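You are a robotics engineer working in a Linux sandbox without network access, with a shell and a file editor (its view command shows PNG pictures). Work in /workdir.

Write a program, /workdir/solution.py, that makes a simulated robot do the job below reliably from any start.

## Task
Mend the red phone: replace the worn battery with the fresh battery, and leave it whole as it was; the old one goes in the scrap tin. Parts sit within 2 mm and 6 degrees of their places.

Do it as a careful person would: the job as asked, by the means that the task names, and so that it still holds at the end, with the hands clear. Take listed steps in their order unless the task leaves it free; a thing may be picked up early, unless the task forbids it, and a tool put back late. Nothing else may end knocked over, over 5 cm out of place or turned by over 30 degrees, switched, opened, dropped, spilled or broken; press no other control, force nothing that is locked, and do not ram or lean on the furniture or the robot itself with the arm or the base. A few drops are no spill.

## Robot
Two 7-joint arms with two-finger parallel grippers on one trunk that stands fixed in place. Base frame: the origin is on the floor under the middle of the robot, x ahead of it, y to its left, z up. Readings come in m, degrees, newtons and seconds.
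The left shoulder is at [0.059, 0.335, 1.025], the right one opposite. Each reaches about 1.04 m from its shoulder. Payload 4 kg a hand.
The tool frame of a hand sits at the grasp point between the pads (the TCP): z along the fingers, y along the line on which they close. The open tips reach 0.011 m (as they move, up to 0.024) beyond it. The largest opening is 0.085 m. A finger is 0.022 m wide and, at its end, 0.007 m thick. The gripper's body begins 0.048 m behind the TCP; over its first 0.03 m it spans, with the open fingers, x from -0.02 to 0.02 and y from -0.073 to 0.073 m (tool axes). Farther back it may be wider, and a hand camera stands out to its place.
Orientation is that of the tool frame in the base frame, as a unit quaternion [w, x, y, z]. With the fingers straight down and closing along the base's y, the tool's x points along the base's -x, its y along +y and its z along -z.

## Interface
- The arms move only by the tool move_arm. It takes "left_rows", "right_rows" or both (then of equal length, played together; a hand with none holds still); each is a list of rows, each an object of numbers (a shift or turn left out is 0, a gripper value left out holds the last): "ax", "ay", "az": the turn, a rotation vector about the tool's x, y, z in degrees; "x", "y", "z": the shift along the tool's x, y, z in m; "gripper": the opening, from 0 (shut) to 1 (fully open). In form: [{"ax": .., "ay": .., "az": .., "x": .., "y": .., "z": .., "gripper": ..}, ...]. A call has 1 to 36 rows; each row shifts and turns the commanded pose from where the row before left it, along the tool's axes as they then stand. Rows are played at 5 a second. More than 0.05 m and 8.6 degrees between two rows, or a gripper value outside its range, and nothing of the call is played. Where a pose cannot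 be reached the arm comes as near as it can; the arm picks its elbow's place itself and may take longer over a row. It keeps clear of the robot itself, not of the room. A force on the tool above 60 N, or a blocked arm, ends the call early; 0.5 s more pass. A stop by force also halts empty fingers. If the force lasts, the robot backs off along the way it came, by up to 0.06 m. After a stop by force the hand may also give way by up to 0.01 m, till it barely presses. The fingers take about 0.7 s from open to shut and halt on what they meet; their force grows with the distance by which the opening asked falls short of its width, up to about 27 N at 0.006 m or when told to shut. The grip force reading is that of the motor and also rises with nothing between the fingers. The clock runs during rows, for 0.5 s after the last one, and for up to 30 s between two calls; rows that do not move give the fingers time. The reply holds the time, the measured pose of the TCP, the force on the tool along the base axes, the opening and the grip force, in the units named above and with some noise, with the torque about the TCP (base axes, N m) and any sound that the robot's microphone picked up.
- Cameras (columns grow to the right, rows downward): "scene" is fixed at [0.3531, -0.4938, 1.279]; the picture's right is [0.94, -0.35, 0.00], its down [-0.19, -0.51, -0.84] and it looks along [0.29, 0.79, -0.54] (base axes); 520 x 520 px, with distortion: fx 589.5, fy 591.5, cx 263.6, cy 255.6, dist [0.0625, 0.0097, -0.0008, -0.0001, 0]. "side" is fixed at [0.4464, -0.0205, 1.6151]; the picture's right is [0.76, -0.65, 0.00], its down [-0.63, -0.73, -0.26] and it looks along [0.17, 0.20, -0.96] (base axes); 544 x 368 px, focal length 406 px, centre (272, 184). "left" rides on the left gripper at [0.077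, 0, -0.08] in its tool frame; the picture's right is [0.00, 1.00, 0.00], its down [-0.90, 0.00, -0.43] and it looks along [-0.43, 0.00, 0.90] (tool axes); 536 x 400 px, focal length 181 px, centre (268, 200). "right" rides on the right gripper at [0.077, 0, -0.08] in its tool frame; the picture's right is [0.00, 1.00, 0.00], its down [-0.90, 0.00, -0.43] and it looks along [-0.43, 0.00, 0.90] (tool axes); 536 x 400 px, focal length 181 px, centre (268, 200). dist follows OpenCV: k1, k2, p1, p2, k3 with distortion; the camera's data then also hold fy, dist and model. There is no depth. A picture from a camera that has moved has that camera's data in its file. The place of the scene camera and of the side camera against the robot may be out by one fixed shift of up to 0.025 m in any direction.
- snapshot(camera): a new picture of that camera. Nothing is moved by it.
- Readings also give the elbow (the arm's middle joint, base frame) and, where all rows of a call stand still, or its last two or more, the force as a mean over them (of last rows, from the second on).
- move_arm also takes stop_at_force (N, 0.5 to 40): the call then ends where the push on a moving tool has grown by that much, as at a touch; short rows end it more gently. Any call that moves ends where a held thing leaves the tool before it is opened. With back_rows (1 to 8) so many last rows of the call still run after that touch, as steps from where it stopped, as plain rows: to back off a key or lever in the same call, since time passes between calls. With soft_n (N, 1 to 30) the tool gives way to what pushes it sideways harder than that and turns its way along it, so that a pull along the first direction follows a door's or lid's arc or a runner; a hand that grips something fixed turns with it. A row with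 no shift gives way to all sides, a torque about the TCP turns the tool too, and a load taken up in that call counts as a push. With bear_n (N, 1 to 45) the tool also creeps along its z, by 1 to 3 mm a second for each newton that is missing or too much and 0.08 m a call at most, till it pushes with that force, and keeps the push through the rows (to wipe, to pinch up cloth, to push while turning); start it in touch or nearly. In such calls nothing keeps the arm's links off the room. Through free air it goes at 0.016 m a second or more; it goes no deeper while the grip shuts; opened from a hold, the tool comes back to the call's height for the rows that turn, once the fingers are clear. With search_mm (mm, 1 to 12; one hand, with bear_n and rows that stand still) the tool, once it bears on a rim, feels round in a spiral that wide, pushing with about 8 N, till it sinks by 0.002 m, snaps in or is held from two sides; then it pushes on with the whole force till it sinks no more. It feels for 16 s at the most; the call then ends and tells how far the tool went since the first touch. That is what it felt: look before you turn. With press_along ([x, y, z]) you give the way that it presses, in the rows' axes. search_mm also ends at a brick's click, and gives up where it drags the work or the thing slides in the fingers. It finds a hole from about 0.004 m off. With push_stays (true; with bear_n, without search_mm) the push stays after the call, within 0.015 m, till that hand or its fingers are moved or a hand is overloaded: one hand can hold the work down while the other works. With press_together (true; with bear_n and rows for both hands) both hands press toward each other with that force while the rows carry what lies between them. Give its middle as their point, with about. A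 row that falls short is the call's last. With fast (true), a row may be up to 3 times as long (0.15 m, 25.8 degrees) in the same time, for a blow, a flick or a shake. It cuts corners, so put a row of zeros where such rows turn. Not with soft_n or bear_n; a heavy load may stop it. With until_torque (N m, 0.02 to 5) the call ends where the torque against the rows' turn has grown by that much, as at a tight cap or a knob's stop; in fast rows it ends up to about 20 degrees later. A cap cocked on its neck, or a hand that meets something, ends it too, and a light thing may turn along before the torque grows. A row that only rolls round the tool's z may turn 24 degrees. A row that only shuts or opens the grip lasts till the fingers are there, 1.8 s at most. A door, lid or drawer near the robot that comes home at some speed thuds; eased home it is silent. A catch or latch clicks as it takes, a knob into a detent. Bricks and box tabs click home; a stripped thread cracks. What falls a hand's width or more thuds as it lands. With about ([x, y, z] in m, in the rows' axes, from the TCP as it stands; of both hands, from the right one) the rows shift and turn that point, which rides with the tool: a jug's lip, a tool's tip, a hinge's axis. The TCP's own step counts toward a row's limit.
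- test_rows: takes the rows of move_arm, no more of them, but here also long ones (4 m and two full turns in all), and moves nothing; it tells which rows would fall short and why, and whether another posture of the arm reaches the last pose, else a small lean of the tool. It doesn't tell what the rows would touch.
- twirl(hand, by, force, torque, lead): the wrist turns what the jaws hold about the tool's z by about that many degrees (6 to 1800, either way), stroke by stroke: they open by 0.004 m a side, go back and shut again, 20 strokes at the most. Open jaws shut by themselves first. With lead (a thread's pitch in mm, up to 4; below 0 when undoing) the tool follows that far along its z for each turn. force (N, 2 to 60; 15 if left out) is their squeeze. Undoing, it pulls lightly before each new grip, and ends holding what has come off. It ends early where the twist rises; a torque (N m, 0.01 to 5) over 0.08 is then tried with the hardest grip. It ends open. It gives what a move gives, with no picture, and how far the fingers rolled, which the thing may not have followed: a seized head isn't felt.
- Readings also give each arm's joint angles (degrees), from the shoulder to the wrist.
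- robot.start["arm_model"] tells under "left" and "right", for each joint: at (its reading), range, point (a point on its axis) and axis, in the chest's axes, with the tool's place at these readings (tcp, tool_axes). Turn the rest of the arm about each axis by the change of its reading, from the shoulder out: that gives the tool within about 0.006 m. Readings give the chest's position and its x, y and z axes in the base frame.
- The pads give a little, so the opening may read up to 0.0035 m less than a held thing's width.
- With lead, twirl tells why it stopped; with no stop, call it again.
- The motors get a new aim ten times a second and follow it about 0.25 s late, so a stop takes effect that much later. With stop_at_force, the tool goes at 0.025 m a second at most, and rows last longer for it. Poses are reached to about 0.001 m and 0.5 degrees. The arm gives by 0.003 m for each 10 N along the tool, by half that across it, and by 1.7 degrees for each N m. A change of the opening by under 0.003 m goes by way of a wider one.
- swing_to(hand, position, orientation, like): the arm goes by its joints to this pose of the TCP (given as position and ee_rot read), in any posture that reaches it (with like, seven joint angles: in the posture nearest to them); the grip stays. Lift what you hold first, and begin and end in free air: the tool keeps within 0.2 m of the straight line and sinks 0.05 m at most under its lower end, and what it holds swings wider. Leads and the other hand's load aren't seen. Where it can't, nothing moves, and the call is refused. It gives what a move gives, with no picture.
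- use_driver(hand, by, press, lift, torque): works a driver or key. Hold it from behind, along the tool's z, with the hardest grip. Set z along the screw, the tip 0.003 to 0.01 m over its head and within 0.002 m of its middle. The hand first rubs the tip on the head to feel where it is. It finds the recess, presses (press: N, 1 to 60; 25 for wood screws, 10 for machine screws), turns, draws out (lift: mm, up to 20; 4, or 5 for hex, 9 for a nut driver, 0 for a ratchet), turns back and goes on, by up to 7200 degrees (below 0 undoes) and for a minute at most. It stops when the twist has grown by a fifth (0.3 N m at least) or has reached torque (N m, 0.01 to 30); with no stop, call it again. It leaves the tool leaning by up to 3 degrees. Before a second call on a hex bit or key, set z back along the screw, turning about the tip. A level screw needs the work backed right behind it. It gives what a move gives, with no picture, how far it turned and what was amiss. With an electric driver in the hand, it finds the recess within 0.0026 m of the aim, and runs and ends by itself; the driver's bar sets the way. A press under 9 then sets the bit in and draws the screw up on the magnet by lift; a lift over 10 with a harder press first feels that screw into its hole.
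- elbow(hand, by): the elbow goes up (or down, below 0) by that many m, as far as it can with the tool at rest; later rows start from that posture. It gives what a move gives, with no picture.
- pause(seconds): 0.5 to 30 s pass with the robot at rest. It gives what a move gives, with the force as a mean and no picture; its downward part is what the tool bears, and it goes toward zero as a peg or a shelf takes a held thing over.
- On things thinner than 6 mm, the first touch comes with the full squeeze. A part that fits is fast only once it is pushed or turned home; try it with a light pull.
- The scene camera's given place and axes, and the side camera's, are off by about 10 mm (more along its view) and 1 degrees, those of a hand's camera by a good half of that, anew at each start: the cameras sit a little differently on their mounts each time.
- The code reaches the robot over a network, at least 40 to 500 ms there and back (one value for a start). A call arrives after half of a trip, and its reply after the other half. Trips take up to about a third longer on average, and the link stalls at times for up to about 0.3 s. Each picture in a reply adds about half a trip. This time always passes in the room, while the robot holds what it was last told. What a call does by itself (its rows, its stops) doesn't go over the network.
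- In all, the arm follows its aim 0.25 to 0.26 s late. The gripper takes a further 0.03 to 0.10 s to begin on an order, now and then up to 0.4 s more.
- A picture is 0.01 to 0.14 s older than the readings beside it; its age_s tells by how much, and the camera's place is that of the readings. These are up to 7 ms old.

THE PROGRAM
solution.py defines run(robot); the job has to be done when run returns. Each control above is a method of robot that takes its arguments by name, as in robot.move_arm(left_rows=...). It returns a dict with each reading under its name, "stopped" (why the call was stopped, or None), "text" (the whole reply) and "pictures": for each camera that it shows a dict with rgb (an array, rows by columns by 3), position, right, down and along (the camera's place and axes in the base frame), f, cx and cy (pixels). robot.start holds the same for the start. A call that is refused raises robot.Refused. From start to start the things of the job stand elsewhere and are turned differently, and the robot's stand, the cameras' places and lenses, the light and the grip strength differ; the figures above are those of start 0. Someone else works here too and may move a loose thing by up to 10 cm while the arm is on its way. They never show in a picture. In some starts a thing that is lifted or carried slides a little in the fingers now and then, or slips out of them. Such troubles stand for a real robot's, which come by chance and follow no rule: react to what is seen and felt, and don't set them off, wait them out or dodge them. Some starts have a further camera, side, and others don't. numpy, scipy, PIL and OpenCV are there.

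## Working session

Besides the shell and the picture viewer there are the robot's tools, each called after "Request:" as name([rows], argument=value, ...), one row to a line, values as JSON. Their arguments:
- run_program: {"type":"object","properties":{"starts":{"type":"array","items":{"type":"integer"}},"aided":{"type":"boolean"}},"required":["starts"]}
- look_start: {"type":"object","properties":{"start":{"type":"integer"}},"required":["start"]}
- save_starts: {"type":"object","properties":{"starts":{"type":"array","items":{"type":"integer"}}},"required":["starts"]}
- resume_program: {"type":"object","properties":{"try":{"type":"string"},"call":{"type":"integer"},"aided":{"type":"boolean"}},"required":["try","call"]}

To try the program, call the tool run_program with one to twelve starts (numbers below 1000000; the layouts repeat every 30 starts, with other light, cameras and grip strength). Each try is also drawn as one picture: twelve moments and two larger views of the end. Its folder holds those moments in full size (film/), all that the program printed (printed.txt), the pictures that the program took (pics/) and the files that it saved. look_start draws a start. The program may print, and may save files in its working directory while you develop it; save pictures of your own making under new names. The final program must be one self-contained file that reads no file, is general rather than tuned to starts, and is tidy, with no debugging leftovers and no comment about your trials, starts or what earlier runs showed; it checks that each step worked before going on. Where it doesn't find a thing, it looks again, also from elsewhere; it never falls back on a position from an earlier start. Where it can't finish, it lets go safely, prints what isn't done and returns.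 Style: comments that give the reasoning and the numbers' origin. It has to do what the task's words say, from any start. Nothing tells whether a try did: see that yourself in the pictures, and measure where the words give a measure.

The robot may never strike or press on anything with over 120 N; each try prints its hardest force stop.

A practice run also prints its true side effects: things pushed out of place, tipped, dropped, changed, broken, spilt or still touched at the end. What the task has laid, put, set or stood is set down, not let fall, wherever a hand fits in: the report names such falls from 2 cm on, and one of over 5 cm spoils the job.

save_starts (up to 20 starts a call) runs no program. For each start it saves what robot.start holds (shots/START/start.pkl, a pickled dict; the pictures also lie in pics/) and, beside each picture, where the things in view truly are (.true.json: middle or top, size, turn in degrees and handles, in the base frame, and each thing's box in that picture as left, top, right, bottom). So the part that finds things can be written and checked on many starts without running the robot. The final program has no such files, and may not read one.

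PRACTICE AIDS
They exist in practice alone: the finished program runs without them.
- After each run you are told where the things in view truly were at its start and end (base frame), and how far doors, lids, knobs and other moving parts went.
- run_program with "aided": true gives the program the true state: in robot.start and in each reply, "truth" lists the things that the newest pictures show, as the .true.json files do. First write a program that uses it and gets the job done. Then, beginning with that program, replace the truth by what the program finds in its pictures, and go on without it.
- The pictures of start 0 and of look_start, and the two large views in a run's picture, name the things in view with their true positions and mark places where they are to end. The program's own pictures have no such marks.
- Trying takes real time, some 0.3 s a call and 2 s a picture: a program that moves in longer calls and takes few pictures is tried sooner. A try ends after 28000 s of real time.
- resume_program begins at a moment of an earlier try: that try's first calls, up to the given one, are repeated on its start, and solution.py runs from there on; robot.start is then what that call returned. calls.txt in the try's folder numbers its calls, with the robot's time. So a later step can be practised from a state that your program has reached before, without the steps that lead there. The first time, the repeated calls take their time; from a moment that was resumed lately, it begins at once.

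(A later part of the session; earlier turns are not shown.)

View /tmp/m_side_0.png

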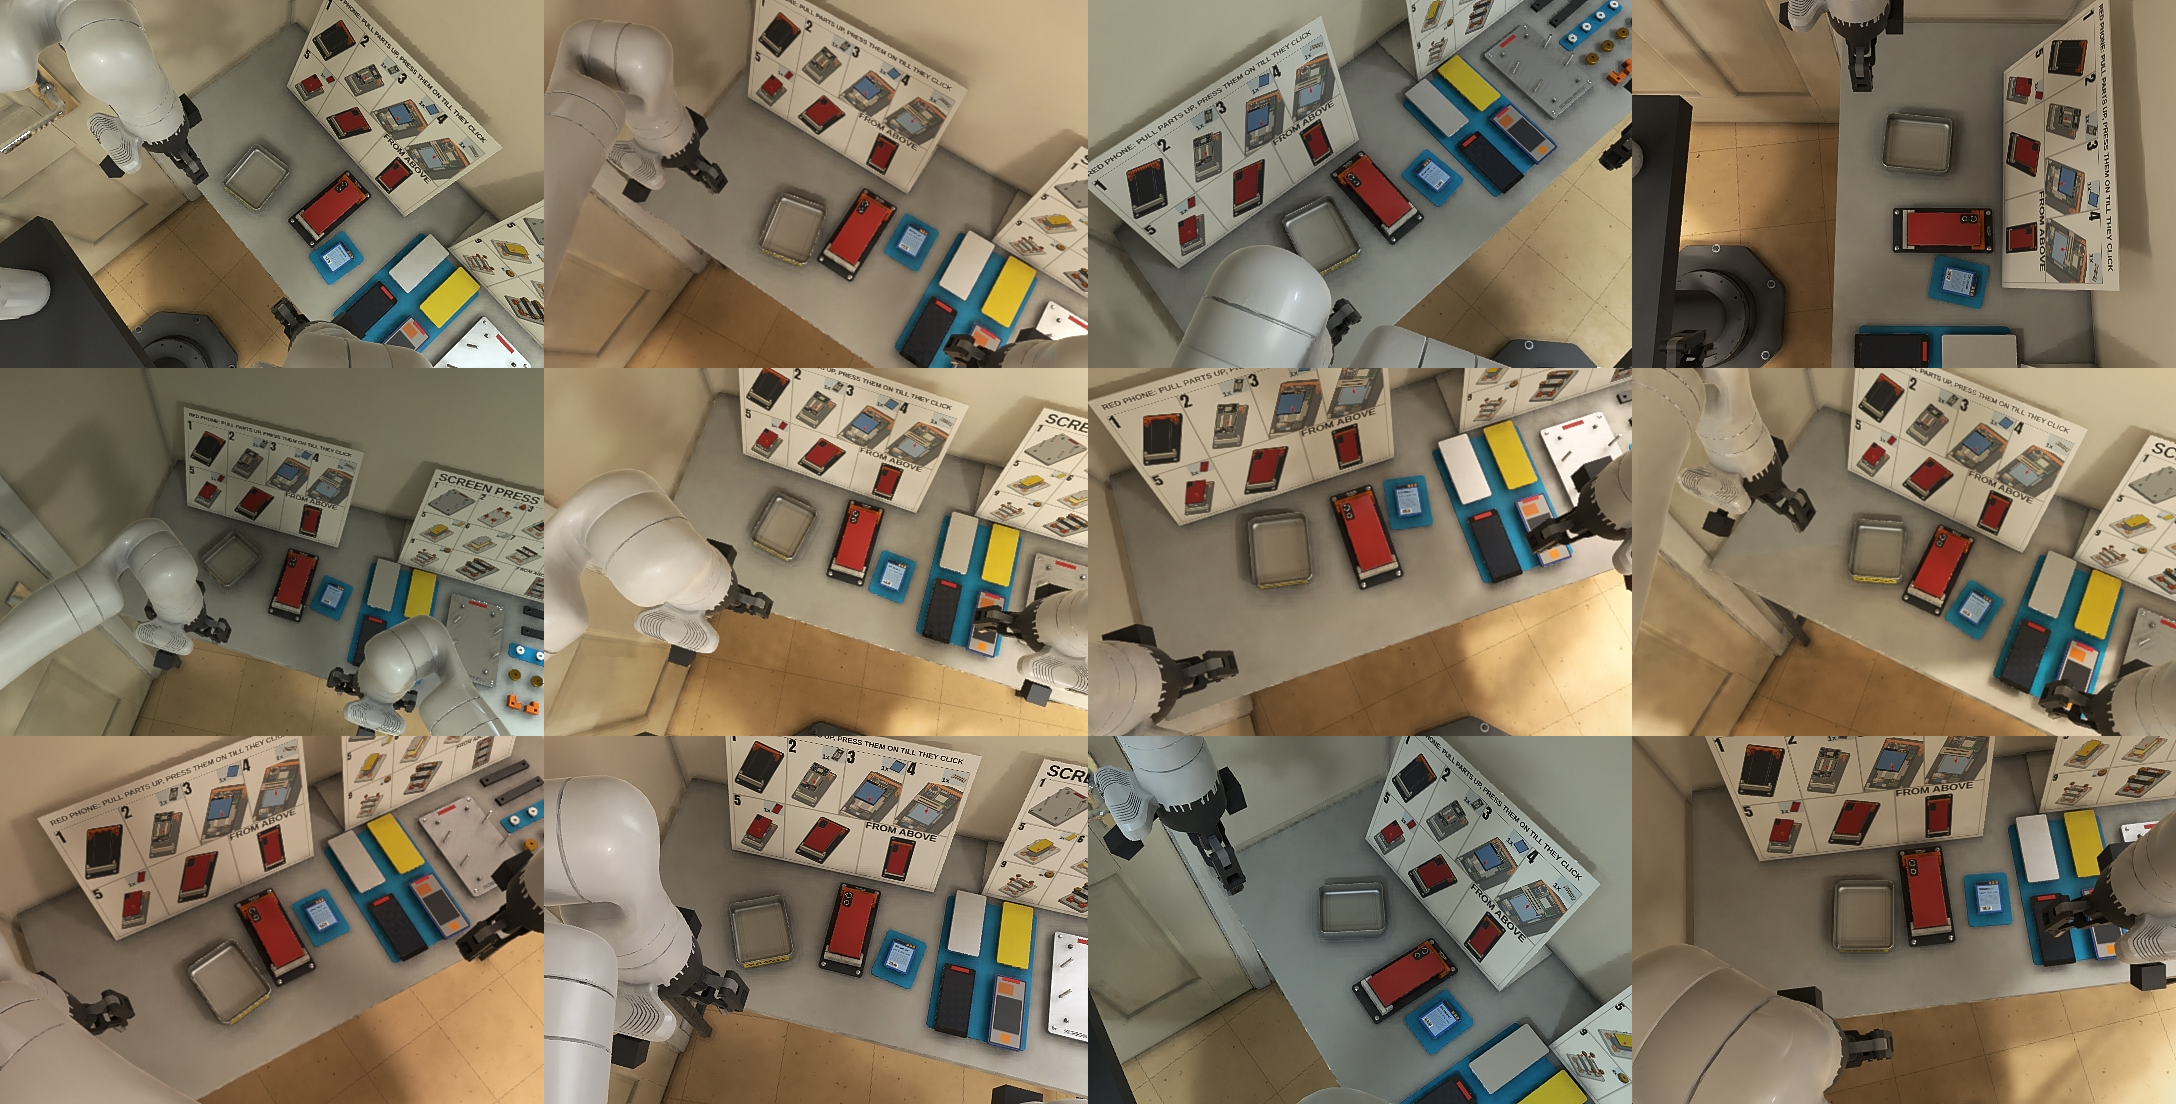

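```bash
cd /workdir; python3 - <<'E'
import pickle,numpy as np,cv2,json,glob
for s in range(30):
    d=pickle.load(open(f'shots/{s}/start.pkl','rb'))['pictures']
    print(s,[(c,d[c]['rgb'].shape[:2],round(d[c]['f']),np.round(d[c]['position'],2).tolist()) for c in ('scene','side') if c in d], d['left']['f'],d['right']['f'], 'dist' in d['left'], d['left']['rgb'].shape)
E
```

```text
0 [('scene', (520, 520), 590, [0.35, -0.49, 1.28]), ('side', (368, 544), 406, [0.45, -0.02, 1.62])] 181.0 181.0 False (400, 536, 3)
1 [('scene', (520, 520), 695, [0.68, -0.49, 1.33]), ('side', (368, 544), 486, [0.42, 0.08, 1.68])] 181.0 181.0 False (400, 536, 3)
2 [('scene', (520, 520), 695, [0.38, -0.36, 1.45]), ('side', (368, 544), 506, [0.45, 0.32, 1.64])] 181.0 181.0 False (400, 536, 3)
3 [('scene', (520, 520), 695, [0.3, -0.31, 1.39]), ('side', (368, 544), 506, [0.6, 0.1, 1.66])] 181.0 181.0 False (400, 536, 3)
4 [('scene', (520, 520), 695, [0.13, -0.53, 2.11]), ('side', (368, 544), 506, [0.25, 0.05, 1.91])] 181.0 181.0 False (400, 536, 3)
5 [('scene', (520, 520), 695, [0.75, -0.37, 1.45]), ('side', (368, 544), 443, [0.41, 0.15, 1.65])] 181.0 181.0 False (400, 536, 3)
6 [('scene', (520, 520), 614, [0.76, -0.31, 1.48]), ('side', (368, 544), 506, [0.45, 0.18, 1.62])] 181.0 181.0 False (400, 536, 3)
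7 [('scene', (520, 520), 528, [0.8, -0.27, 1.47]), ('side', (368, 544), 468, [0.31, 0.11, 1.6])] 181.0 181.0 False (400, 536, 3)
8 [('scene', (520, 520), 586, [0.73, -0.39, 1.38]), ('side', (368, 544), 506, [0.4, 0.25, 1.61])] 181.0 181.0 False (400, 536, 3)
9 [('scene', (520, 520), 695, [0.43, -0.42, 1.35]), ('side', (368, 544), 506, [0.33, 0.13, 1.62])] 181.0 181.0 False (400, 536, 3)
10 [('scene', (520, 520), 695, [0.79, -0.66, 1.7]), ('side', (368, 544), 506, [0.42, -0.13, 1.61])] 181.0 181.0 False (400, 536, 3)
11 [('scene', (520, 520), 640, [0.71, -0.36, 1.47]), ('side', (368, 544), 506, [0.4, 0.12, 1.6])] 181.0 181.0 False (400, 536, 3)
12 [('scene', (520, 520), 695, [0.67, -0.42, 1.4]), ('side', (368, 544), 506, [0.36, 0.03, 1.62])] 181.0 181.0 False (400, 536, 3)
13 [('scene', (520, 520), 695, [0.22, -0.28, 1.46]), ('side', (368, 544), 506, [0.17, 0.06, 1.95])] 181.0 181.0 False (400, 536, 3)
14 [('scene', (520, 520), 695, [0.33, -0.21, 1.49]), ('side', (368, 544), 506, [0.11, -0.07, 2.29])] 181.0 181.0 False (400, 536, 3)
15 [('scene', (520, 520), 655, [0.42, -0.52, 1.27]), ('side', (368, 544), 426, [0.33, 0.03, 1.6])] 181.0 181.0 False (400, 536, 3)
16 [('scene', (520, 520), 695, [0.64, -0.5, 1.8]), ('side', (368, 544), 506, [0.31, 0.1, 1.6])] 181.0 181.0 False (400, 536, 3)
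17 [('scene', (520, 520), 606, [0.71, -0.48, 1.29]), ('side', (368, 544), 483, [0.4, 0.24, 1.63])] 181.0 181.0 False (400, 536, 3)
18 [('scene', (520, 520), 695, [0.54, -0.63, 1.73]), ('side', (368, 544), 440, [0.4, 0.09, 1.64])] 181.0 181.0 False (400, 536, 3)
19 [('scene', (520, 520), 695, [0.42, -0.26, 1.49]), ('side', (368, 544), 345, [0.74, 0.23, 1.62])] 181.0 181.0 False (400, 536, 3)
20 [('scene', (520, 520), 492, [0.79, -0.35, 1.52]), ('side', (368, 544), 506, [0.34, -0.56, 1.22])] 181.0 181.0 False (400, 536, 3)
21 [('scene', (520, 520), 682, [0.39, -0.4, 1.42]), ('side', (368, 544), 506, [0.24, -0.05, 1.92])] 181.0 181.0 False (400, 536, 3)
22 [('scene', (520, 520), 695, [0.37, -0.45, 1.36]), ('side', (368, 544), 477, [0.44, 0.1, 1.65])] 181.0 181.0 False (400, 536, 3)
23 [('scene', (520, 520), 648, [0.41, -0.35, 1.44]), ('side', (368, 544), 485, [0.46, 0.2, 1.65])] 181.0 181.0 False (400, 536, 3)
24 [('scene', (520, 520), 695, [0.75, -0.42, 1.44]), ('side', (368, 544), 506, [0.24, 0.01, 1.95])] 181.0 181.0 False (400, 536, 3)
25 [('scene', (520, 520), 695, [0.44, -0.38, 1.44]), ('side', (368, 544), 506, [0.43, 0.21, 1.64])] 181.0 181.0 False (400, 536, 3)
26 [('scene', (520, 520), 695, [0.66, -0.32, 1.4]), ('side', (368, 544), 506, [0.38, 0.34, 1.55])] 181.0 181.0 False (400, 536, 3)
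27 [('scene', (520, 520), 683, [0.36, -0.22, 1.54]), ('side', (368, 544), 506, [0.49, 0.38, 1.64])] 181.0 181.0 False (400, 536, 3)
28 [('scene', (520, 520), 695, [0.7, -0.29, 1.52]), ('side', (368, 544), 506, [0.48, 0.36, 1.63])] 181.0 181.0 False (400, 536, 3)
29 [('scene', (520, 520), 536, [0.81, -0.3, 1.48]), ('side', (368, 544), 494, [0.32, 0.09, 1.57])] 181.0 181.0 False (400, 536, 3)
```

```bash
mkdir -p /workdir/dev; cd /workdir; cat > dev/lib.py <<'E'
import numpy as np, cv2, pickle
from scipy.spatial.transform import Rotation as Rot

DOWN = np.diag([-1., 1., -1.])

def tool(yaw=0., pitch=0.):
    """fingers down, turned by yaw about the vertical; pitch>0 points the fingers forward"""
    return Rot.from_euler('z', yaw, degrees=True).as_matrix() @ Rot.from_euler('y', -pitch, degrees=True).as_matrix() @ DOWN

class Arm:
    def __init__(s, robot, side):
        s.robot, s.side = robot, side
        s.n = 0
        s.take(robot.start)
    def take(s, r):
        s.r = r
        h = s.side
        s.p = np.array(r[h + '_position'])
        w, x, y, z = r[h + '_ee_rot']
        s.R = Rot.from_quat([x, y, z, w]).as_matrix()
        s.F = np.array(r[h + '_ft_force']); s.T = np.array(r[h + '_ft_torque'])
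        s.gap = r[h + '_finger_gap']; s.gf = r[h + '_gripper_force']
        return r
    def rows(s, p, R=None, step=0.04, ang=8., grip=None, p0=None, R0=None):
        p0 = s.p if p0 is None else p0
        R0 = s.R if R0 is None else R0
        R = R0 if R is None else R
        d = np.asarray(p, float) - p0
        rv = Rot.from_matrix(R0.T @ R).as_rotvec()
        n = int(max(1, np.ceil(np.linalg.norm(d) / step), np.ceil(np.degrees(np.linalg.norm(rv)) / ang)))
        out = []
        Rk = R0
        for k in range(n):
            t = Rk.T @ d / n
            a = np.degrees(rv) / n
            row = dict(x=t[0], y=t[1], z=t[2], ax=a[0], ay=a[1], az=a[2])
            if grip is not None: row['gripper'] = grip
            out.append({k: float(v) for k, v in row.items()})
            Rk = Rk @ Rot.from_rotvec(rv / n).as_matrix()
        return out
    def play(s, rows, **kw):
        for i in range(0, len(rows), 36):
            r = s.take(s.robot.move_arm(**{s.side + '_rows': rows[i:i + 36]}, **kw))
            if r['stopped']: break
        return r
    def go(s, p, R=None, step=0.04, grip=None, **kw):
        return s.play(s.rows(p, R, step, grip=grip), **kw)
    def grip(s, gap):
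        return s.play([dict(gripper=float(np.clip(gap / 0.085, 0, 1)))])
    def log(s, tag=''):
        e = Rot.from_matrix(s.R @ DOWN.T).as_euler('zyx', degrees=True)
        print(f"{tag:14s} t={s.r['time_s']:.1f} p={np.round(s.p,4).tolist()} e={np.round(e,1).tolist()} F={s.F.tolist()} T={s.T.tolist()} gap={s.gap} gf={s.gf} stop={s.r['stopped']}", [l for l in s.r['text'].split('\n') if not l.startswith(('left_','right_','time_s','chest'))])
    def snap(s, name, cam=None):
        r = s.robot.snapshot(camera=cam or s.side)
        pic = r['pictures'][cam or s.side]
        pic['tcp'] = s.p.copy(); pic['R'] = s.R.copy(); pic['gap'] = s.gap
        pic['truth'] = r.get('truth')
        pickle.dump(pic, open(f'{name}.pkl', 'wb'))
        return pic

def truth(r):
    t = r['truth']
    if isinstance(t, dict): t = t['things']
    return {x['name']: x for x in t}
E
cat > dev/e1.py <<'E'
def run(robot):
    print(type(robot.start['truth']))
    T = truth(robot.start)
    L = Arm(robot, 'left'); Rr = Arm(robot, 'right')
    Rr.go([0.40, -0.30, 1.05]); Rr.log('right away')
    print(Rr.r.keys(), Rr.r['pictures'].keys())
    ph = np.array(T['red phone body']['centre']); lf = np.array(T['red phone leaflet']['centre'])
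    n = np.array([-0.905, 0, 0.425]); up = np.array([0.425, 0, 0.905])
    R = tool(0, 45)
    for i, (dy, du) in enumerate([(0.1, 0.05), (-0.05, 0.05), (-0.15, 0.05), (0.1, -0.03)]):
        cam = lf + n * 0.17 + up * du + [0, dy, 0]
        p = cam - R @ np.array([0.077, 0, -0.08])
        L.go(p, R); L.log('leaf'); L.snap(f'leaf{i}')
    L.go([0.62, ph[1], 0.95], tool())
    for i, (dx, z) in enumerate([(0.0, 0.90), (0.0, 0.84), (0.03, 0.80), (-0.03, 0.80)]):
        L.go([ph[0] + dx, ph[1], z], tool()); L.log('ph'); L.snap(f'ph{i}')
    L.go([ph[0], ph[1], 0.85], tool())
    b = T['fresh battery']['centre']
    L.go([b[0] + 0.03, b[1], 0.85], tool())
    L.go([b[0] + 0.03, b[1], 0.79], tool()); L.log('bat'); L.snap('bat0')
    L.go([b[0] + 0.03, b[1], 0.85], tool())
    L.go([ph[0], ph[1], 0.85], tool(-90)); L.log('side')
    L.go([ph[0], ph[1], 0.80], tool(-90)); L.log('side');L.snap('ph4')
    L.go([ph[0], ph[1], 0.90], tool(0)); L.log('side')
E
cat dev/lib.py dev/e1.py > solution.py
```

```text
(no output)
```

Request:
run_program(starts=[0], aided=true)

```text
start 0: the program ran to its end; ended at 37 s after 27 calls; force stops 0; side effects: none; picture: runs/003_start0/film.png
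truly, at the start (base frame, m): red phone body middle [0.678, 0.05, 0.765], turned -90.0 degrees; fresh battery middle [0.614, -0.041, 0.754], turned -96.0 degrees; red back shell middle [0.678, 0.05, 0.768], turned -90.0 degrees; tin top [0.594, 0.21, 0.744], turned -79.0 degrees; scrap tin middle [0.594, 0.21, 0.755], turned -79.0 degrees; door lever middle [0.339, 0.522, 1.021], turned to -0.0 degrees (shut 0.0, open 40.0); new screen middle [0.585, -0.164, 0.753], turned -90.0 degrees; battery mat middle [0.614, -0.041, 0.746], turned -96.0 degrees; blue phone middle [0.585, -0.256, 0.756], turned -90.0 degrees; press parts mat middle [0.662, -0.21, 0.746], turned -90.0 degrees; pressure plate middle [0.739, -0.164, 0.756], turned -90.0 degrees; red phone leaflet middle [0.866, 0.135, 0.885], turned -92.0 degrees; yellow rubber pad middle [0.739, -0.256, 0.754], turned -90.0 degrees
truly, at the end (base frame, m): red phone body middle [0.678, 0.05, 0.765], turned -90.0 degrees; fresh battery middle [0.614, -0.041, 0.754], turned -96.0 degrees; red back shell middle [0.678, 0.05, 0.768], turned -90.0 degrees; tin top [0.594, 0.21, 0.744], turned -79.0 degrees; battery mat middle [0.614, -0.041, 0.746], turned -96.0 degrees; red phone leaflet middle [0.866, 0.135, 0.885], turned -92.0 degrees; scrap tin middle [0.594, 0.21, 0.755], turned -79.0 degrees; pressure plate middle [0.739, -0.164, 0.756], turned -90.0 degrees; new screen middle [0.585, -0.164, 0.753], turned -90.0 degrees; press parts mat middle [0.662, -0.21, 0.746], turned -90.0 degrees; yellow rubber pad middle [0.739, -0.256, 0.754], turned -90.0 degrees; blue phone middle [0.585, -0.256, 0.756], turned -90.0 degrees
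truly, parts that move: door lever turns from 0 (shut) to 40 (open) degrees: -0 at the start, -0 to -0 on the way, -0 at the end
0011] e=[0.3, -45.2, 0.4] F=[0.5, 0.1, 0.1] T=[-0.02, 0.04, -0.04] gap=0.085 gf=0.1 stop=None ["left joints allow a turn about the tool's z of: [50.0, -360.0]"]
leaf           t=9.8 p=[0.8437, -0.013, 0.9994] e=[-0.7, -45.2, -0.4] F=[0.1, 0.3, 0.2] T=[-0.02, 0.0, 0.02] gap=0.085 gf=0.1 stop=None ["left joints allow a turn about the tool's z of: [50.0, -340.0]"]
leaf           t=12.7 p=[0.8109, 0.2321, 0.9287] e=[-0.0, -45.3, -0.4] F=[0.6, -0.4, -0.3] T=[-0.01, -0.01, 0.03] gap=0.085 gf=0.1 stop=None ["left joints allow a turn about the tool's z of: [60.0, -360.0]"]
ph             t=17.7 p=[0.6762, 0.0509, 0.8988] e=[0.0, 0.3, -0.2] F=[0.3, 0.5, 0.8] T=[-0.04, 0.02, 0.01] gap=0.085 gf=0.1 stop=None ["left joints allow a turn about the tool's z of: [30.0, -340.0]"]
ph             t=19.5 p=[0.6783, 0.0493, 0.8408] e=[0.0, 0.0, 0.3] F=[-0.5, -0.4, -0.1] T=[0.0, 0.01, -0.02] gap=0.085 gf=0.1 stop=None ["left joints allow a turn about the tool's z of: [30.0, -350.0]"]
ph             t=21.3 p=[0.7077, 0.0511, 0.8005] e=[0.0, 0.1, -0.3] F=[0.2, -0.8, 1.4] T=[0.01, 0.02, 0.01] gap=0.085 gf=0.0 stop=None ["left joints allow a turn about the tool's z of: [30.0, -340.0]"]
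ph             t=23.2 p=[0.6471, 0.0511, 0.8005] e=[0.1, -0.3, 0.2] F=[0.3, -0.5, -0.5] T=[-0.01, -0.01, 0.03] gap=0.085 gf=0.1 stop=None ["left joints allow a turn about the tool's z of: [40.0, -350.0]"]
bat            t=27.6 p=[0.6438, -0.0409, 0.7897] e=[0.0, 0.2, -0.3] F=[0.0, -0.3, 0.6] T=[0.0, -0.01, 0.0] gap=0.085 gf=0.0 stop=None ["left joints allow a turn about the tool's z of: [40.0, -340.0]"]
side           t=33.0 p=[0.6615, 0.0056, 0.8496] e=[-45.8, 0.0, -0.1] F=[0.2, 0.4, -0.8] T=[0.01, 0.0, -0.04] gap=0.085 gf=0.1 stop=None ['left hand out of reach, approached as far as the arm can: row 7 (row 7: joint 7 at its end (1 is at the shoulder); short by 0.007 m and 7.0 degrees)', "left joints allow a turn about the tool's z of: [0.0, -350.0]"]
side           t=34.2 p=[0.6615, 0.006, 0.8497] e=[-46.3, -0.1, -0.2] F=[0.6, -0.1, -0.2] T=[0.03, 0.03, 0.02] gap=0.085 gf=0.1 stop=None ['left hand out of reach, approached as far as the arm can: row 1 (row 1: joint 7 at its end (1 is at the shoulder); short by 0.011 m and 7.0 degrees)', "left joints allow a turn about the tool's z of: [0.0, -350.0]"]
side           t=36.8 p=[0.6774, 0.0496, 0.9003] e=[0.2, 0.0, 0.2] F=[0.7, 0.5, -0.1] T=[0.02, -0.03, -0.01] gap=0.085 gf=0.1 stop=None ["left joints allow a turn about the tool's z of: [40.0, -310.0]"]
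```

```bash
cd /workdir; ls runs/003_start0 runs/003_start0/pics | head -80; ls; head -20 runs/003_start0/printed.txt
```

```text
runs/003_start0:
bat0.pkl
calls.txt
film
film.png
leaf0.pkl
leaf1.pkl
leaf2.pkl
leaf3.pkl
ph0.pkl
ph1.pkl
ph2.pkl
ph3.pkl
ph4.pkl
pics
printed.txt
solution.py

runs/003_start0/pics:
000_left.json
000_left.png
000_right.json
000_right.png
000_scene.json
000_scene.png
000_side.json
000_side.png
003_left.json
003_left.png
006_left.json
006_left.png
008_left.json
008_left.png
011_left.json
011_left.png
014_left.json
014_left.png
017_left.json
017_left.png
019_left.json
019_left.png
021_left.json
021_left.png
026_left.json
026_left.png
031_left.json
031_left.png
dev
pics
runs
shots
solution.py
start0
<class 'list'>
right away     t=2.1 p=[0.3986, -0.2995, 1.0488] e=[0.0, -0.1, 0.1] F=[-0.6, 0.4, -0.1] T=[-0.02, 0.02, 0.03] gap=0.085 gf=0.0 stop=None ["right joints allow a turn about the tool's z of: [350.0, 0.0]"]
dict_keys(['stopped', 'text', 'time_s', 'left_position', 'left_ee_rot', 'left_ft_force', 'left_ft_torque', 'left_finger_gap', 'left_gripper_force', 'left_joint angles', 'left_elbow', 'right_position', 'right_ee_rot', 'right_ft_force', 'right_ft_torque', 'right_finger_gap', 'right_gripper_force', 'right_joint angles', 'right_elbow', "right joints allow a turn about the tool's z of", 'chest position', 'chest axes', 'truth', 'pictures']) dict_keys([])
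leaf           t=4.9 p=[0.8455, 0.2372, 1.0007] e=[0.1, -44.6, 0.1] F=[1.0, -0.5, -0.2] T=[-0.02, 0.02, -0.01] gap=0.085 gf=0.1 stop=None ["left joints allow a turn about the tool's z of: [40.0, -360.0]"]
leaf           t=7.2 p=[0.8421, 0.0838, 1.0011] e=[0.3, -45.2, 0.4] F=[0.5, 0.1, 0.1] T=[-0.02, 0.04, -0.04] gap=0.085 gf=0.1 stop=None ["left joints allow a turn about the tool's z of: [50.0, -360.0]"]
leaf           t=9.8 p=[0.8437, -0.013, 0.9994] e=[-0.7, -45.2, -0.4] F=[0.1, 0.3, 0.2] T=[-0.02, 0.0, 0.02] gap=0.085 gf=0.1 stop=None ["left joints allow a turn about the tool's z of: [50.0, -340.0]"]
leaf           t=12.7 p=[0.8109, 0.2321, 0.9287] e=[-0.0, -45.3, -0.4] F=[0.6, -0.4, -0.3] T=[-0.01, -0.01, 0.03] gap=0.085 gf=0.1 stop=None ["left joints allow a turn about the tool's z of: [60.0, -360.0]"]
ph             t=17.7 p=[0.6762, 0.0509, 0.8988] e=[0.0, 0.3, -0.2] F=[0.3, 0.5, 0.8] T=[-0.04, 0.02, 0.01] gap=0.085 gf=0.1 stop=None ["left joints allow a turn about the tool's z of: [30.0, -340.0]"]
ph             t=19.5 p=[0.6783, 0.0493, 0.8408] e=[0.0, 0.0, 0.3] F=[-0.5, -0.4, -0.1] T=[0.0, 0.01, -0.02] gap=0.085 gf=0.1 stop=None ["left joints allow a turn about the tool's z of: [30.0, -350.0]"]
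ph             t=21.3 p=[0.7077, 0.0511, 0.8005] e=[0.0, 0.1, -0.3] F=[0.2, -0.8, 1.4] T=[0.01, 0.02, 0.01] gap=0.085 gf=0.0 stop=None ["left joints allow a turn about the tool's z of: [30.0, -340.0]"]
ph             t=23.2 p=[0.6471, 0.0511, 0.8005] e=[0.1, -0.3, 0.2] F=[0.3, -0.5, -0.5] T=[-0.01, -0.01, 0.03] gap=0.085 gf=0.1 stop=None ["left joints allow a turn about the tool's z of: [40.0, -350.0]"]
bat            t=27.6 p=[0.6438, -0.0409, 0.7897] e=[0.0, 0.2, -0.3] F=[0.0, -0.3, 0.6] T=[0.0, -0.01, 0.0] gap=0.085 gf=0.0 stop=None ["left joints allow a turn about the tool's z of: [40.0, -340.0]"]
side           t=33.0 p=[0.6615, 0.0056, 0.8496] e=[-45.8, 0.0, -0.1] F=[0.2, 0.4, -0.8] T=[0.01, 0.0, -0.04] gap=0.085 gf=0.1 stop=None ['left hand out of reach, approached as far as the arm can: row 7 (row 7: joint 7 at its end (1 is at the shoulder); short by 0.007 m and 7.0 degrees)', "left joints allow a turn about the tool's z of: [0.0, -350.0]"]
side           t=34.2 p=[0.6615, 0.006, 0.8497] e=[-46.3, -0.1, -0.2] F=[0.6, -0.1, -0.2] T=[0.03, 0.03, 0.02] gap=0.085 gf=0.1 stop=None ['left hand out of reach, approached as far as the arm can: row 1 (row 1: joint 7 at its end (1 is at the shoulder); short by 0.011 m and 7.0 degrees)', "left joints allow a turn about the tool's z of: [0.0, -350.0]"]
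side           t=36.8 p=[0.6774, 0.0496, 0.9003] e=[0.2, 0.0, 0.2] F=[0.7, 0.5, -0.1] T=[0.02, -0.03, -0.01] gap=0.085 gf=0.1 stop=None ["left joints allow a turn about the tool's z of: [40.0, -310.0]"]
```

```bash
cd /workdir; cat > dev/mont.py <<'E'
import sys,pickle,cv2,numpy as np
def load(f):
    if f.endswith('.pkl'): return pickle.load(open(f,'rb'))['rgb']
    return cv2.imread(f)[:,:,::-1]
def mont(ims,out,cols=2):
    h=max(i.shape[0] for i in ims); w=max(i.shape[1] for i in ims)
    rows=(len(ims)+cols-1)//cols
    M=np.zeros((rows*h,cols*w,3),np.uint8)
    for k,i in enumerate(ims):
        if i.ndim==2: i=np.dstack([i]*3)
        M[(k//cols)*h:(k//cols)*h+i.shape[0],(k%cols)*w:(k%cols)*w+i.shape[1]]=i
    cv2.imwrite(out,M[:,:,::-1])
if __name__=='__main__':
    # out scale cols crop(x0,y0,x1,y1|-) files
    out,sc,cols,crop=sys.argv[1],float(sys.argv[2]),int(sys.argv[3]),sys.argv[4]
    ims=[]
    for f in sys.argv[5:]:
        i=load(f)
        if crop!='-':
            x0,y0,x1,y1=map(int,crop.split(',')); i=i[y0:y1,x0:x1]
        if 'side' not in f and 'scene' not in f and 'film' not in f: i=i[::-1,::-1]
        ims.append(cv2.resize(np.ascontiguousarray(i),None,fx=sc,fy=sc,interpolation=cv2.INTER_CUBIC))
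    mont(ims,out,cols)
E
R=runs/003_start0; python3 dev/mont.py /tmp/a.png 2.2 2 90,60,450,360 $R/leaf0.pkl $R/leaf1.pkl $R/leaf2.pkl $R/leaf3.pkl;  python3 dev/mont.py /tmp/b.png 1.5 2 - $R/ph1.pkl $R/ph2.pkl $R/ph3.pkl $R/bat0.pkl
```

```text
(no output)
```

View /tmp/a.png

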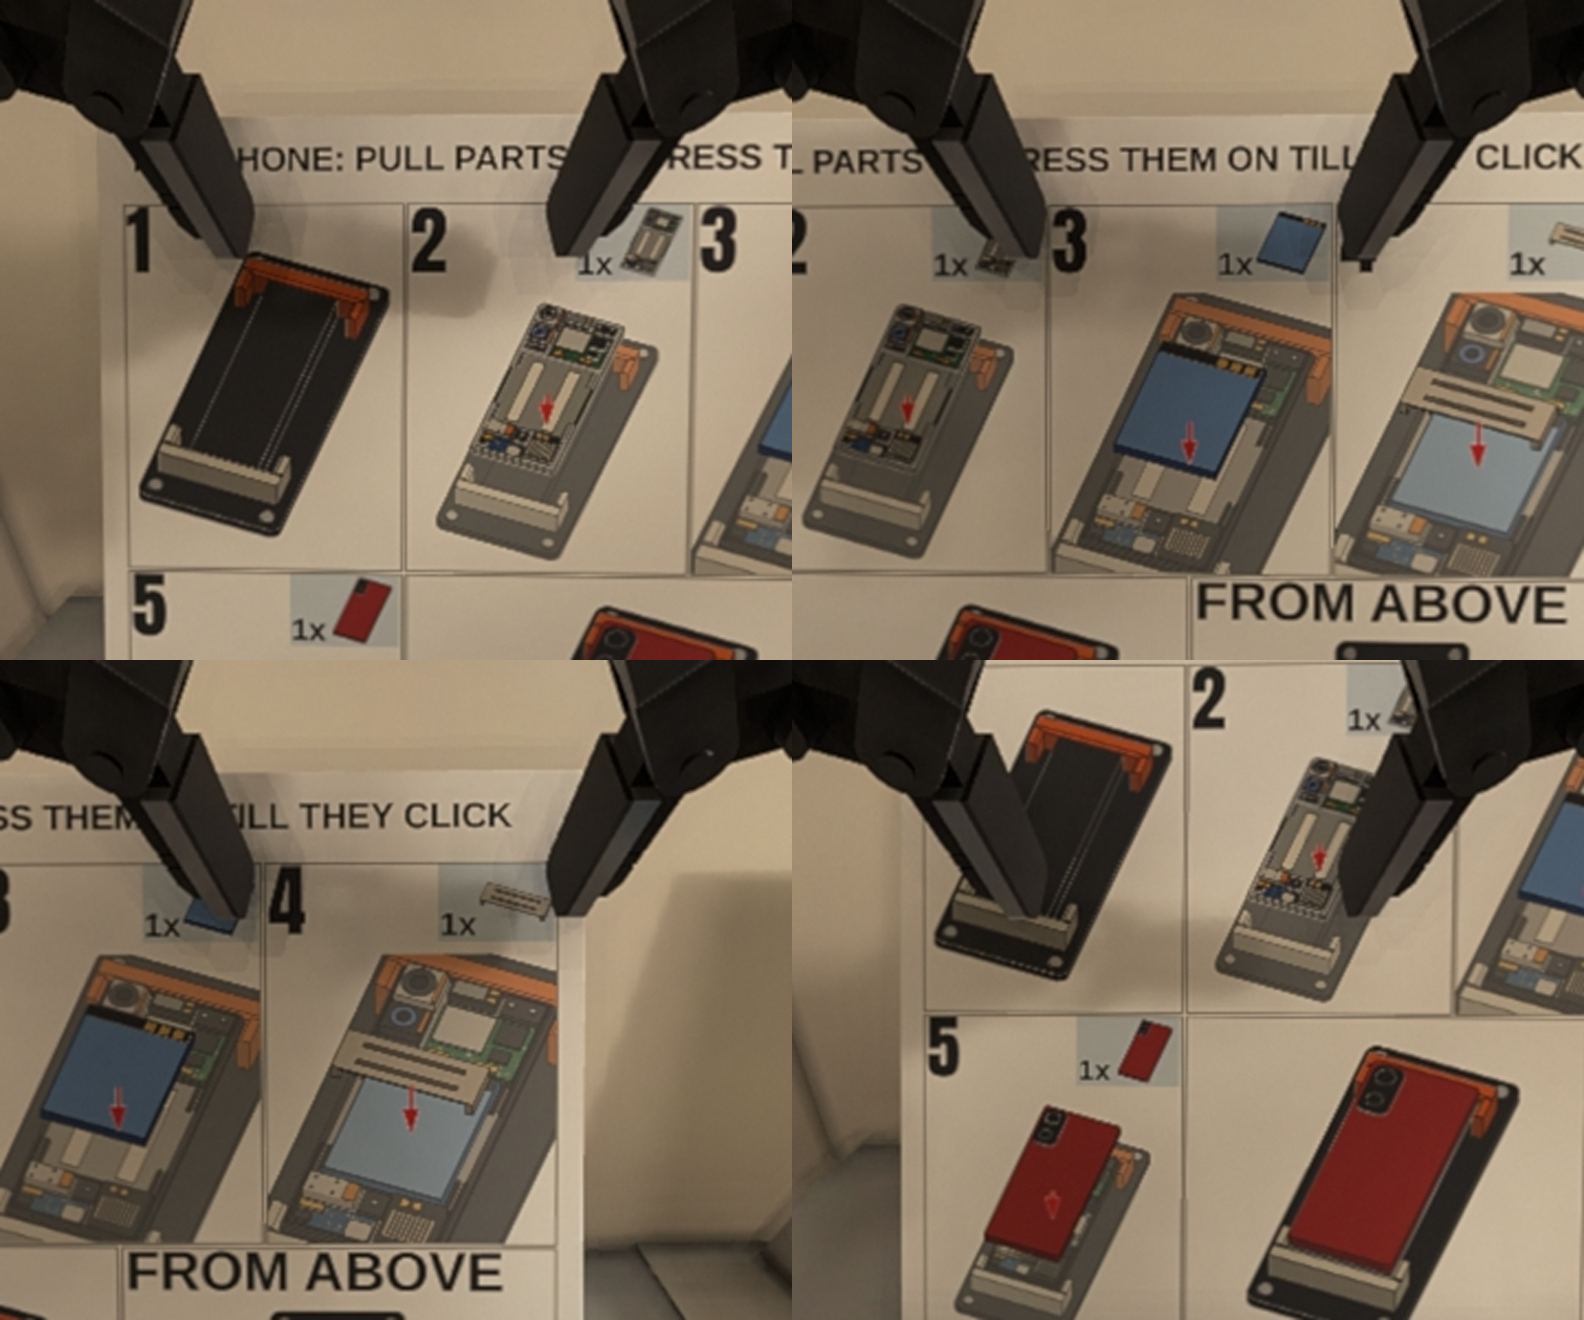

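View /tmp/b.png

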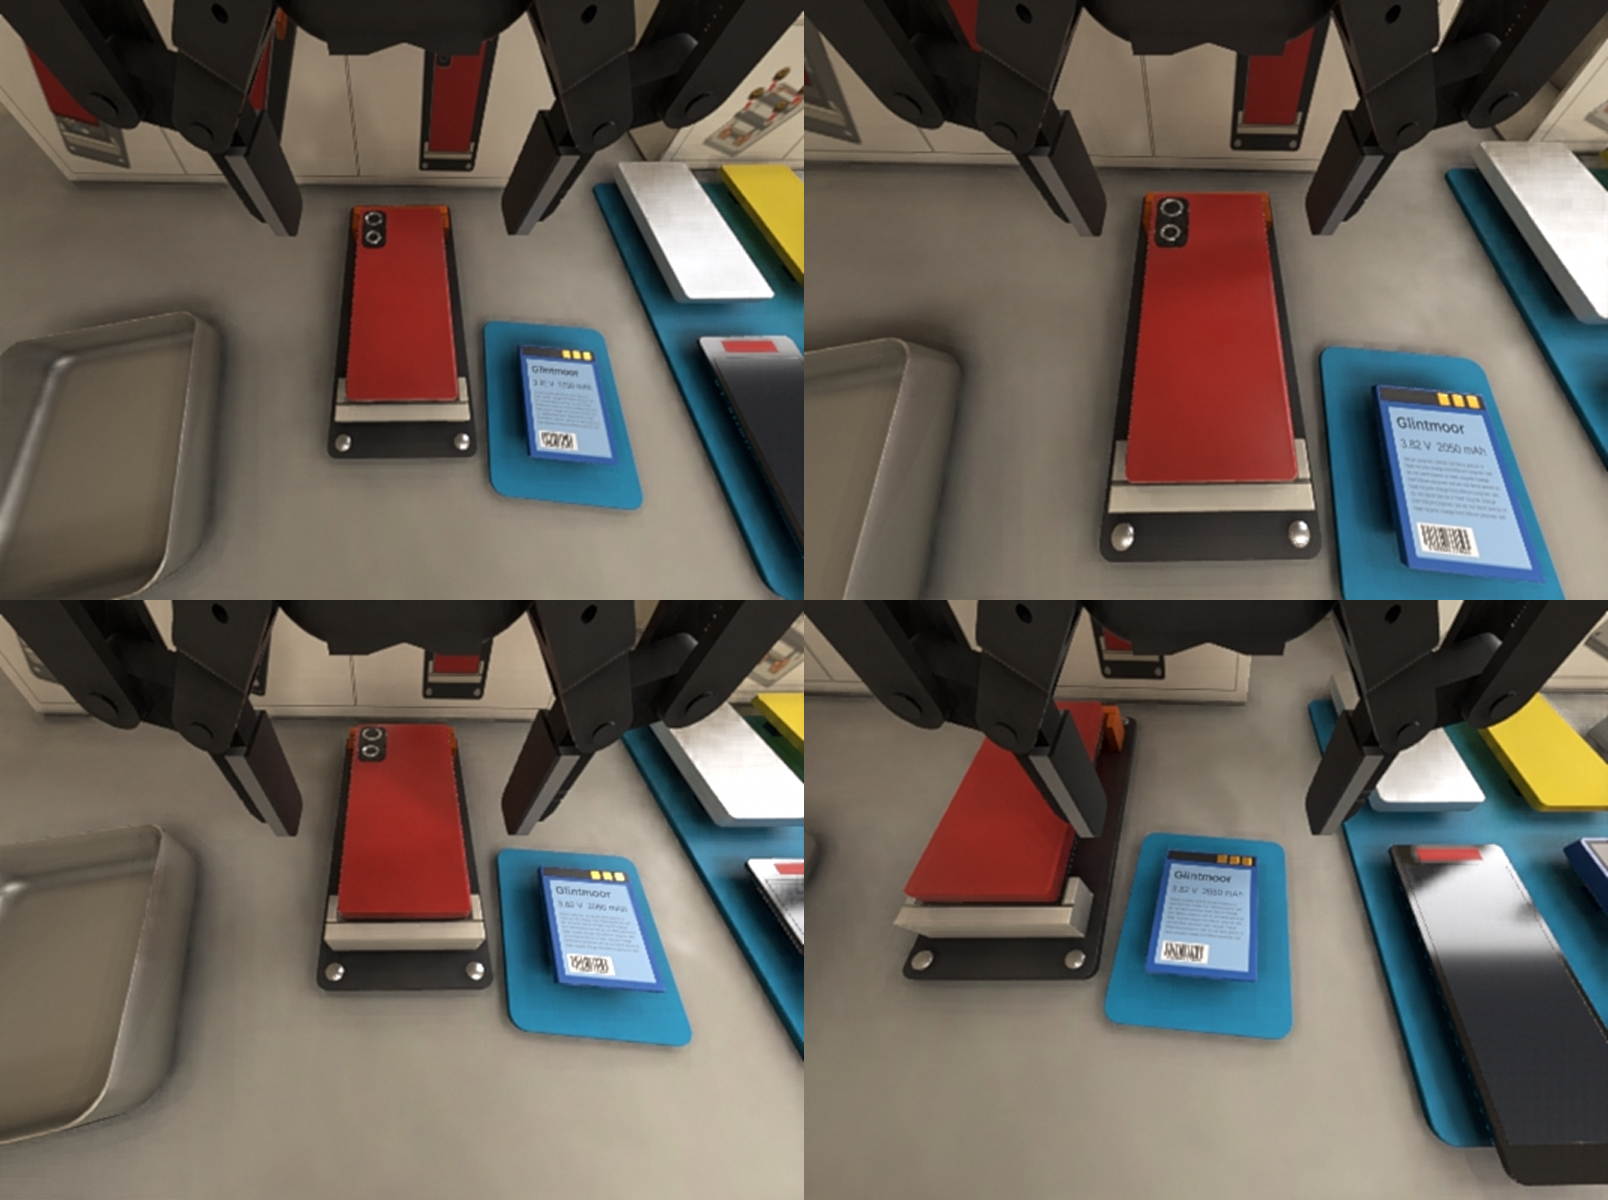

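```bash
cd /workdir; cat >> dev/lib.py <<'E'

def tip(g):
    return 0.011 + np.sqrt(0.05749**2 - (0.037 - (0.085 - g) / 2)**2) - 0.044
def show(r, names):
    T = truth(r)
    for n, t in T.items():
        if any(k in n for k in names): print('    ', n, {k: v for k, v in t.items() if k not in ('name', 'box')})
E
cat > dev/e2.py <<'E'
def run(robot):
    T = truth(robot.start)
    L = Arm(robot, 'left'); Rr = Arm(robot, 'right')
    Rr.go([0.40, -0.30, 1.05])
    ph = np.array(T['red phone body']['centre'])
    L.go([0.66, 0.34, 0.9], tool())
    for g in (0.085, 0.058, 0.02, 0.0):
        L.go([0.66, 0.34, 0.775], tool(), grip=g / 0.085); L.grip(g); L.log('above')
        L.go([0.66, 0.34, 0.74], tool(), step=0.001, stop_at_force=3); L.log('touch'); 
        L.take(robot.pause(seconds=0.5)); L.log('rest'); print('   model tip z', L.p[2] - tip(L.gap))
    L.go([0.66, 0.34, 0.85], tool(), grip=0.068 / 0.085)
    L.go([ph[0], ph[1], 0.83], tool())
    L.go([ph[0], ph[1], 0.80], tool()); L.log('above')
    L.go([ph[0], ph[1], 0.7655 + tip(0.058)], tool(), step=0.005); L.log('down'); L.snap('s0')
    L.grip(0); L.log('grip'); L.snap('s1')
    for k in range(8):
        L.play([dict(z=-0.001)]); L.log('pull')
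    L.snap('s2')
    L.play([dict(z=-0.01)] * 5); L.log('up'); p = L.snap('s3'); show(p, ['red', 'batt', 'brack', 'clip', 'cover'])
    L.go([0.66, 0.36, 0.86], tool())
    Rr.go([ph[0] + 0.04, ph[1], 0.90], tool()); Rr.go([ph[0] + 0.04, ph[1], 0.80], tool()); p = Rr.snap('s4'); show(p, [''])
    Rr.go([ph[0] + 0.02, ph[1] - 0.03, 0.80], tool()); p = Rr.snap('s5')
E
cat dev/lib.py dev/e2.py > solution.py
```

```text
(no output)
```

Request:
run_program(starts=[0], aided=true)

```text
start 0: the program ran to its end; ended at 71 s after 42 calls; force stops 0; side effects: bs shell is still touched; picture: runs/004_start0/film.png
truly, at the start (base frame, m): red phone body middle [0.678, 0.05, 0.765], turned -90.0 degrees; fresh battery middle [0.614, -0.041, 0.754], turned -96.0 degrees; red back shell middle [0.678, 0.05, 0.768], turned -90.0 degrees; tin top [0.594, 0.21, 0.744], turned -79.0 degrees; scrap tin middle [0.594, 0.21, 0.755], turned -79.0 degrees; door lever middle [0.339, 0.522, 1.021], turned to -0.0 degrees (shut 0.0, open 40.0); new screen middle [0.585, -0.164, 0.753], turned -90.0 degrees; battery mat middle [0.614, -0.041, 0.746], turned -96.0 degrees; blue phone middle [0.585, -0.256, 0.756], turned -90.0 degrees; press parts mat middle [0.662, -0.21, 0.746], turned -90.0 degrees; pressure plate middle [0.739, -0.164, 0.756], turned -90.0 degrees; red phone leaflet middle [0.866, 0.135, 0.885], turned -92.0 degrees; yellow rubber pad middle [0.739, -0.256, 0.754], turned -90.0 degrees
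truly, at the end (base frame, m): red phone body middle [0.678, 0.05, 0.765], turned -90.0 degrees; fresh battery middle [0.614, -0.041, 0.754], turned -96.0 degrees; battery strap middle [0.671, 0.05, 0.767], turned -90.0 degrees; red back shell middle [0.66, 0.36, 0.841], turned -90.0 degrees; worn battery middle [0.671, 0.05, 0.766], turned -90.0 degrees; tin top [0.594, 0.21, 0.744], turned -79.0 degrees; battery mat middle [0.614, -0.041, 0.746], turned -96.0 degrees; pressure plate middle [0.739, -0.164, 0.756], turned -90.0 degrees; red phone leaflet middle [0.866, 0.135, 0.885], turned -92.0 degrees; scrap tin middle [0.594, 0.21, 0.755], turned -79.0 degrees; new screen middle [0.585, -0.164, 0.753], turned -90.0 degrees; press parts mat middle [0.662, -0.21, 0.746], turned -90.0 degrees; yellow rubber pad middle [0.739, -0.256, 0.754], turned -90.0 degrees; blue phone middle [0.585, -0.256, 0.756], turned -90.0 degrees; door lever middle [0.339, 0.522, 1.021], turned to -0.0 degrees (shut 0.0, open 40.0)
truly, parts that move: door lever turns from 0 (shut) to 40 (open) degrees: -0 at the start, -0 to -0 on the way, -0 at the end
oot_top_z': [0.752, 0.757]}
     red back shell {'centre': [0.678, 0.049, 0.825], 'size': [0.058, 0.13, 0.008], 'yaw': -90.0, 'tilt': 0, 'foot_top_z': [0.821, 0.83]}
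     battery mat {'centre': [0.614, -0.041, 0.746], 'size': [0.08, 0.1, 0.012], 'yaw': -96.0, 'tilt': 0, 'foot_top_z': [0.74, 0.752]}
     red phone leaflet {'centre': [0.866, 0.135, 0.885], 'size': [0.42, 0.136, 0.29], 'yaw': -92.0, 'tilt': 0, 'foot_top_z': [0.74, 1.03]}
     red phone body {'centre': [0.678, 0.05, 0.765], 'size': [0.058, 0.13, 0.009], 'yaw': -90.0, 'tilt': 0, 'foot_top_z': [0.76, 0.769]}
     fresh battery {'centre': [0.614, -0.041, 0.754], 'size': [0.045, 0.06, 0.005], 'yaw': -96.0, 'tilt': 0, 'foot_top_z': [0.752, 0.757]}
     battery strap {'centre': [0.671, 0.05, 0.767], 'size': [0.053, 0.018, 0.006], 'yaw': -90.0, 'tilt': 0, 'foot_top_z': [0.764, 0.769]}
     red back shell {'centre': [0.66, 0.36, 0.841], 'size': [0.058, 0.13, 0.008], 'yaw': -90.0, 'tilt': 0, 'foot_top_z': [0.837, 0.846]}
     worn battery {'centre': [0.671, 0.05, 0.766], 'size': [0.045, 0.06, 0.005], 'yaw': -90.0, 'tilt': 0, 'foot_top_z': [0.764, 0.768]}
     tin {'top': [0.594, 0.21, 0.744], 'size': [0.099, 0.119], 'yaw': -79.0}
     battery mat {'centre': [0.614, -0.041, 0.746], 'size': [0.08, 0.1, 0.012], 'yaw': -96.0, 'tilt': 0, 'foot_top_z': [0.74, 0.752]}
     scrap tin {'centre': [0.594, 0.21, 0.755], 'size': [0.105, 0.125, 0.03], 'yaw': -79.0, 'tilt': 0, 'foot_top_z': [0.74, 0.77]}
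     red phone leaflet {'centre': [0.866, 0.135, 0.885], 'size': [0.42, 0.136, 0.29], 'yaw': -92.0, 'tilt': 0, 'foot_top_z': [0.74, 1.03]}
     pressure plate {'centre': [0.739, -0.164, 0.756], 'size': [0.058, 0.13, 0.008], 'yaw': -90.0, 'tilt': 0, 'foot_top_z': [0.752, 0.76]}
     new screen {'centre': [0.585, -0.164, 0.753], 'size': [0.058, 0.13, 0.002], 'yaw': -90.0, 'tilt': 0, 'foot_top_z': [0.752, 0.754]}
     press parts mat {'centre': [0.662, -0.21, 0.746], 'size': [0.176, 0.272, 0.012], 'yaw': -90.0, 'tilt': 0, 'foot_top_z': [0.74, 0.752]}
     yellow rubber pad {'centre': [0.739, -0.256, 0.754], 'size': [0.058, 0.13, 0.005], 'yaw': -90.0, 'tilt': 0, 'foot_top_z': [0.752, 0.757]}
     blue phone {'centre': [0.585, -0.256, 0.756], 'size': [0.058, 0.13, 0.008], 'yaw': -90.0, 'tilt': 0, 'foot_top_z': [0.752, 0.76]}
     door lever {'centre': [0.339, 0.522, 1.021], 'handles': [[0.308, 0.444, 1.022]], 'moves': 'turns', 'axis': [0.0, -1.0, 0.0], 'pivot': [0.378, 0.502, 1.02], 'now': -0.0, 'shut_open': [0.0, 40.0]}
```

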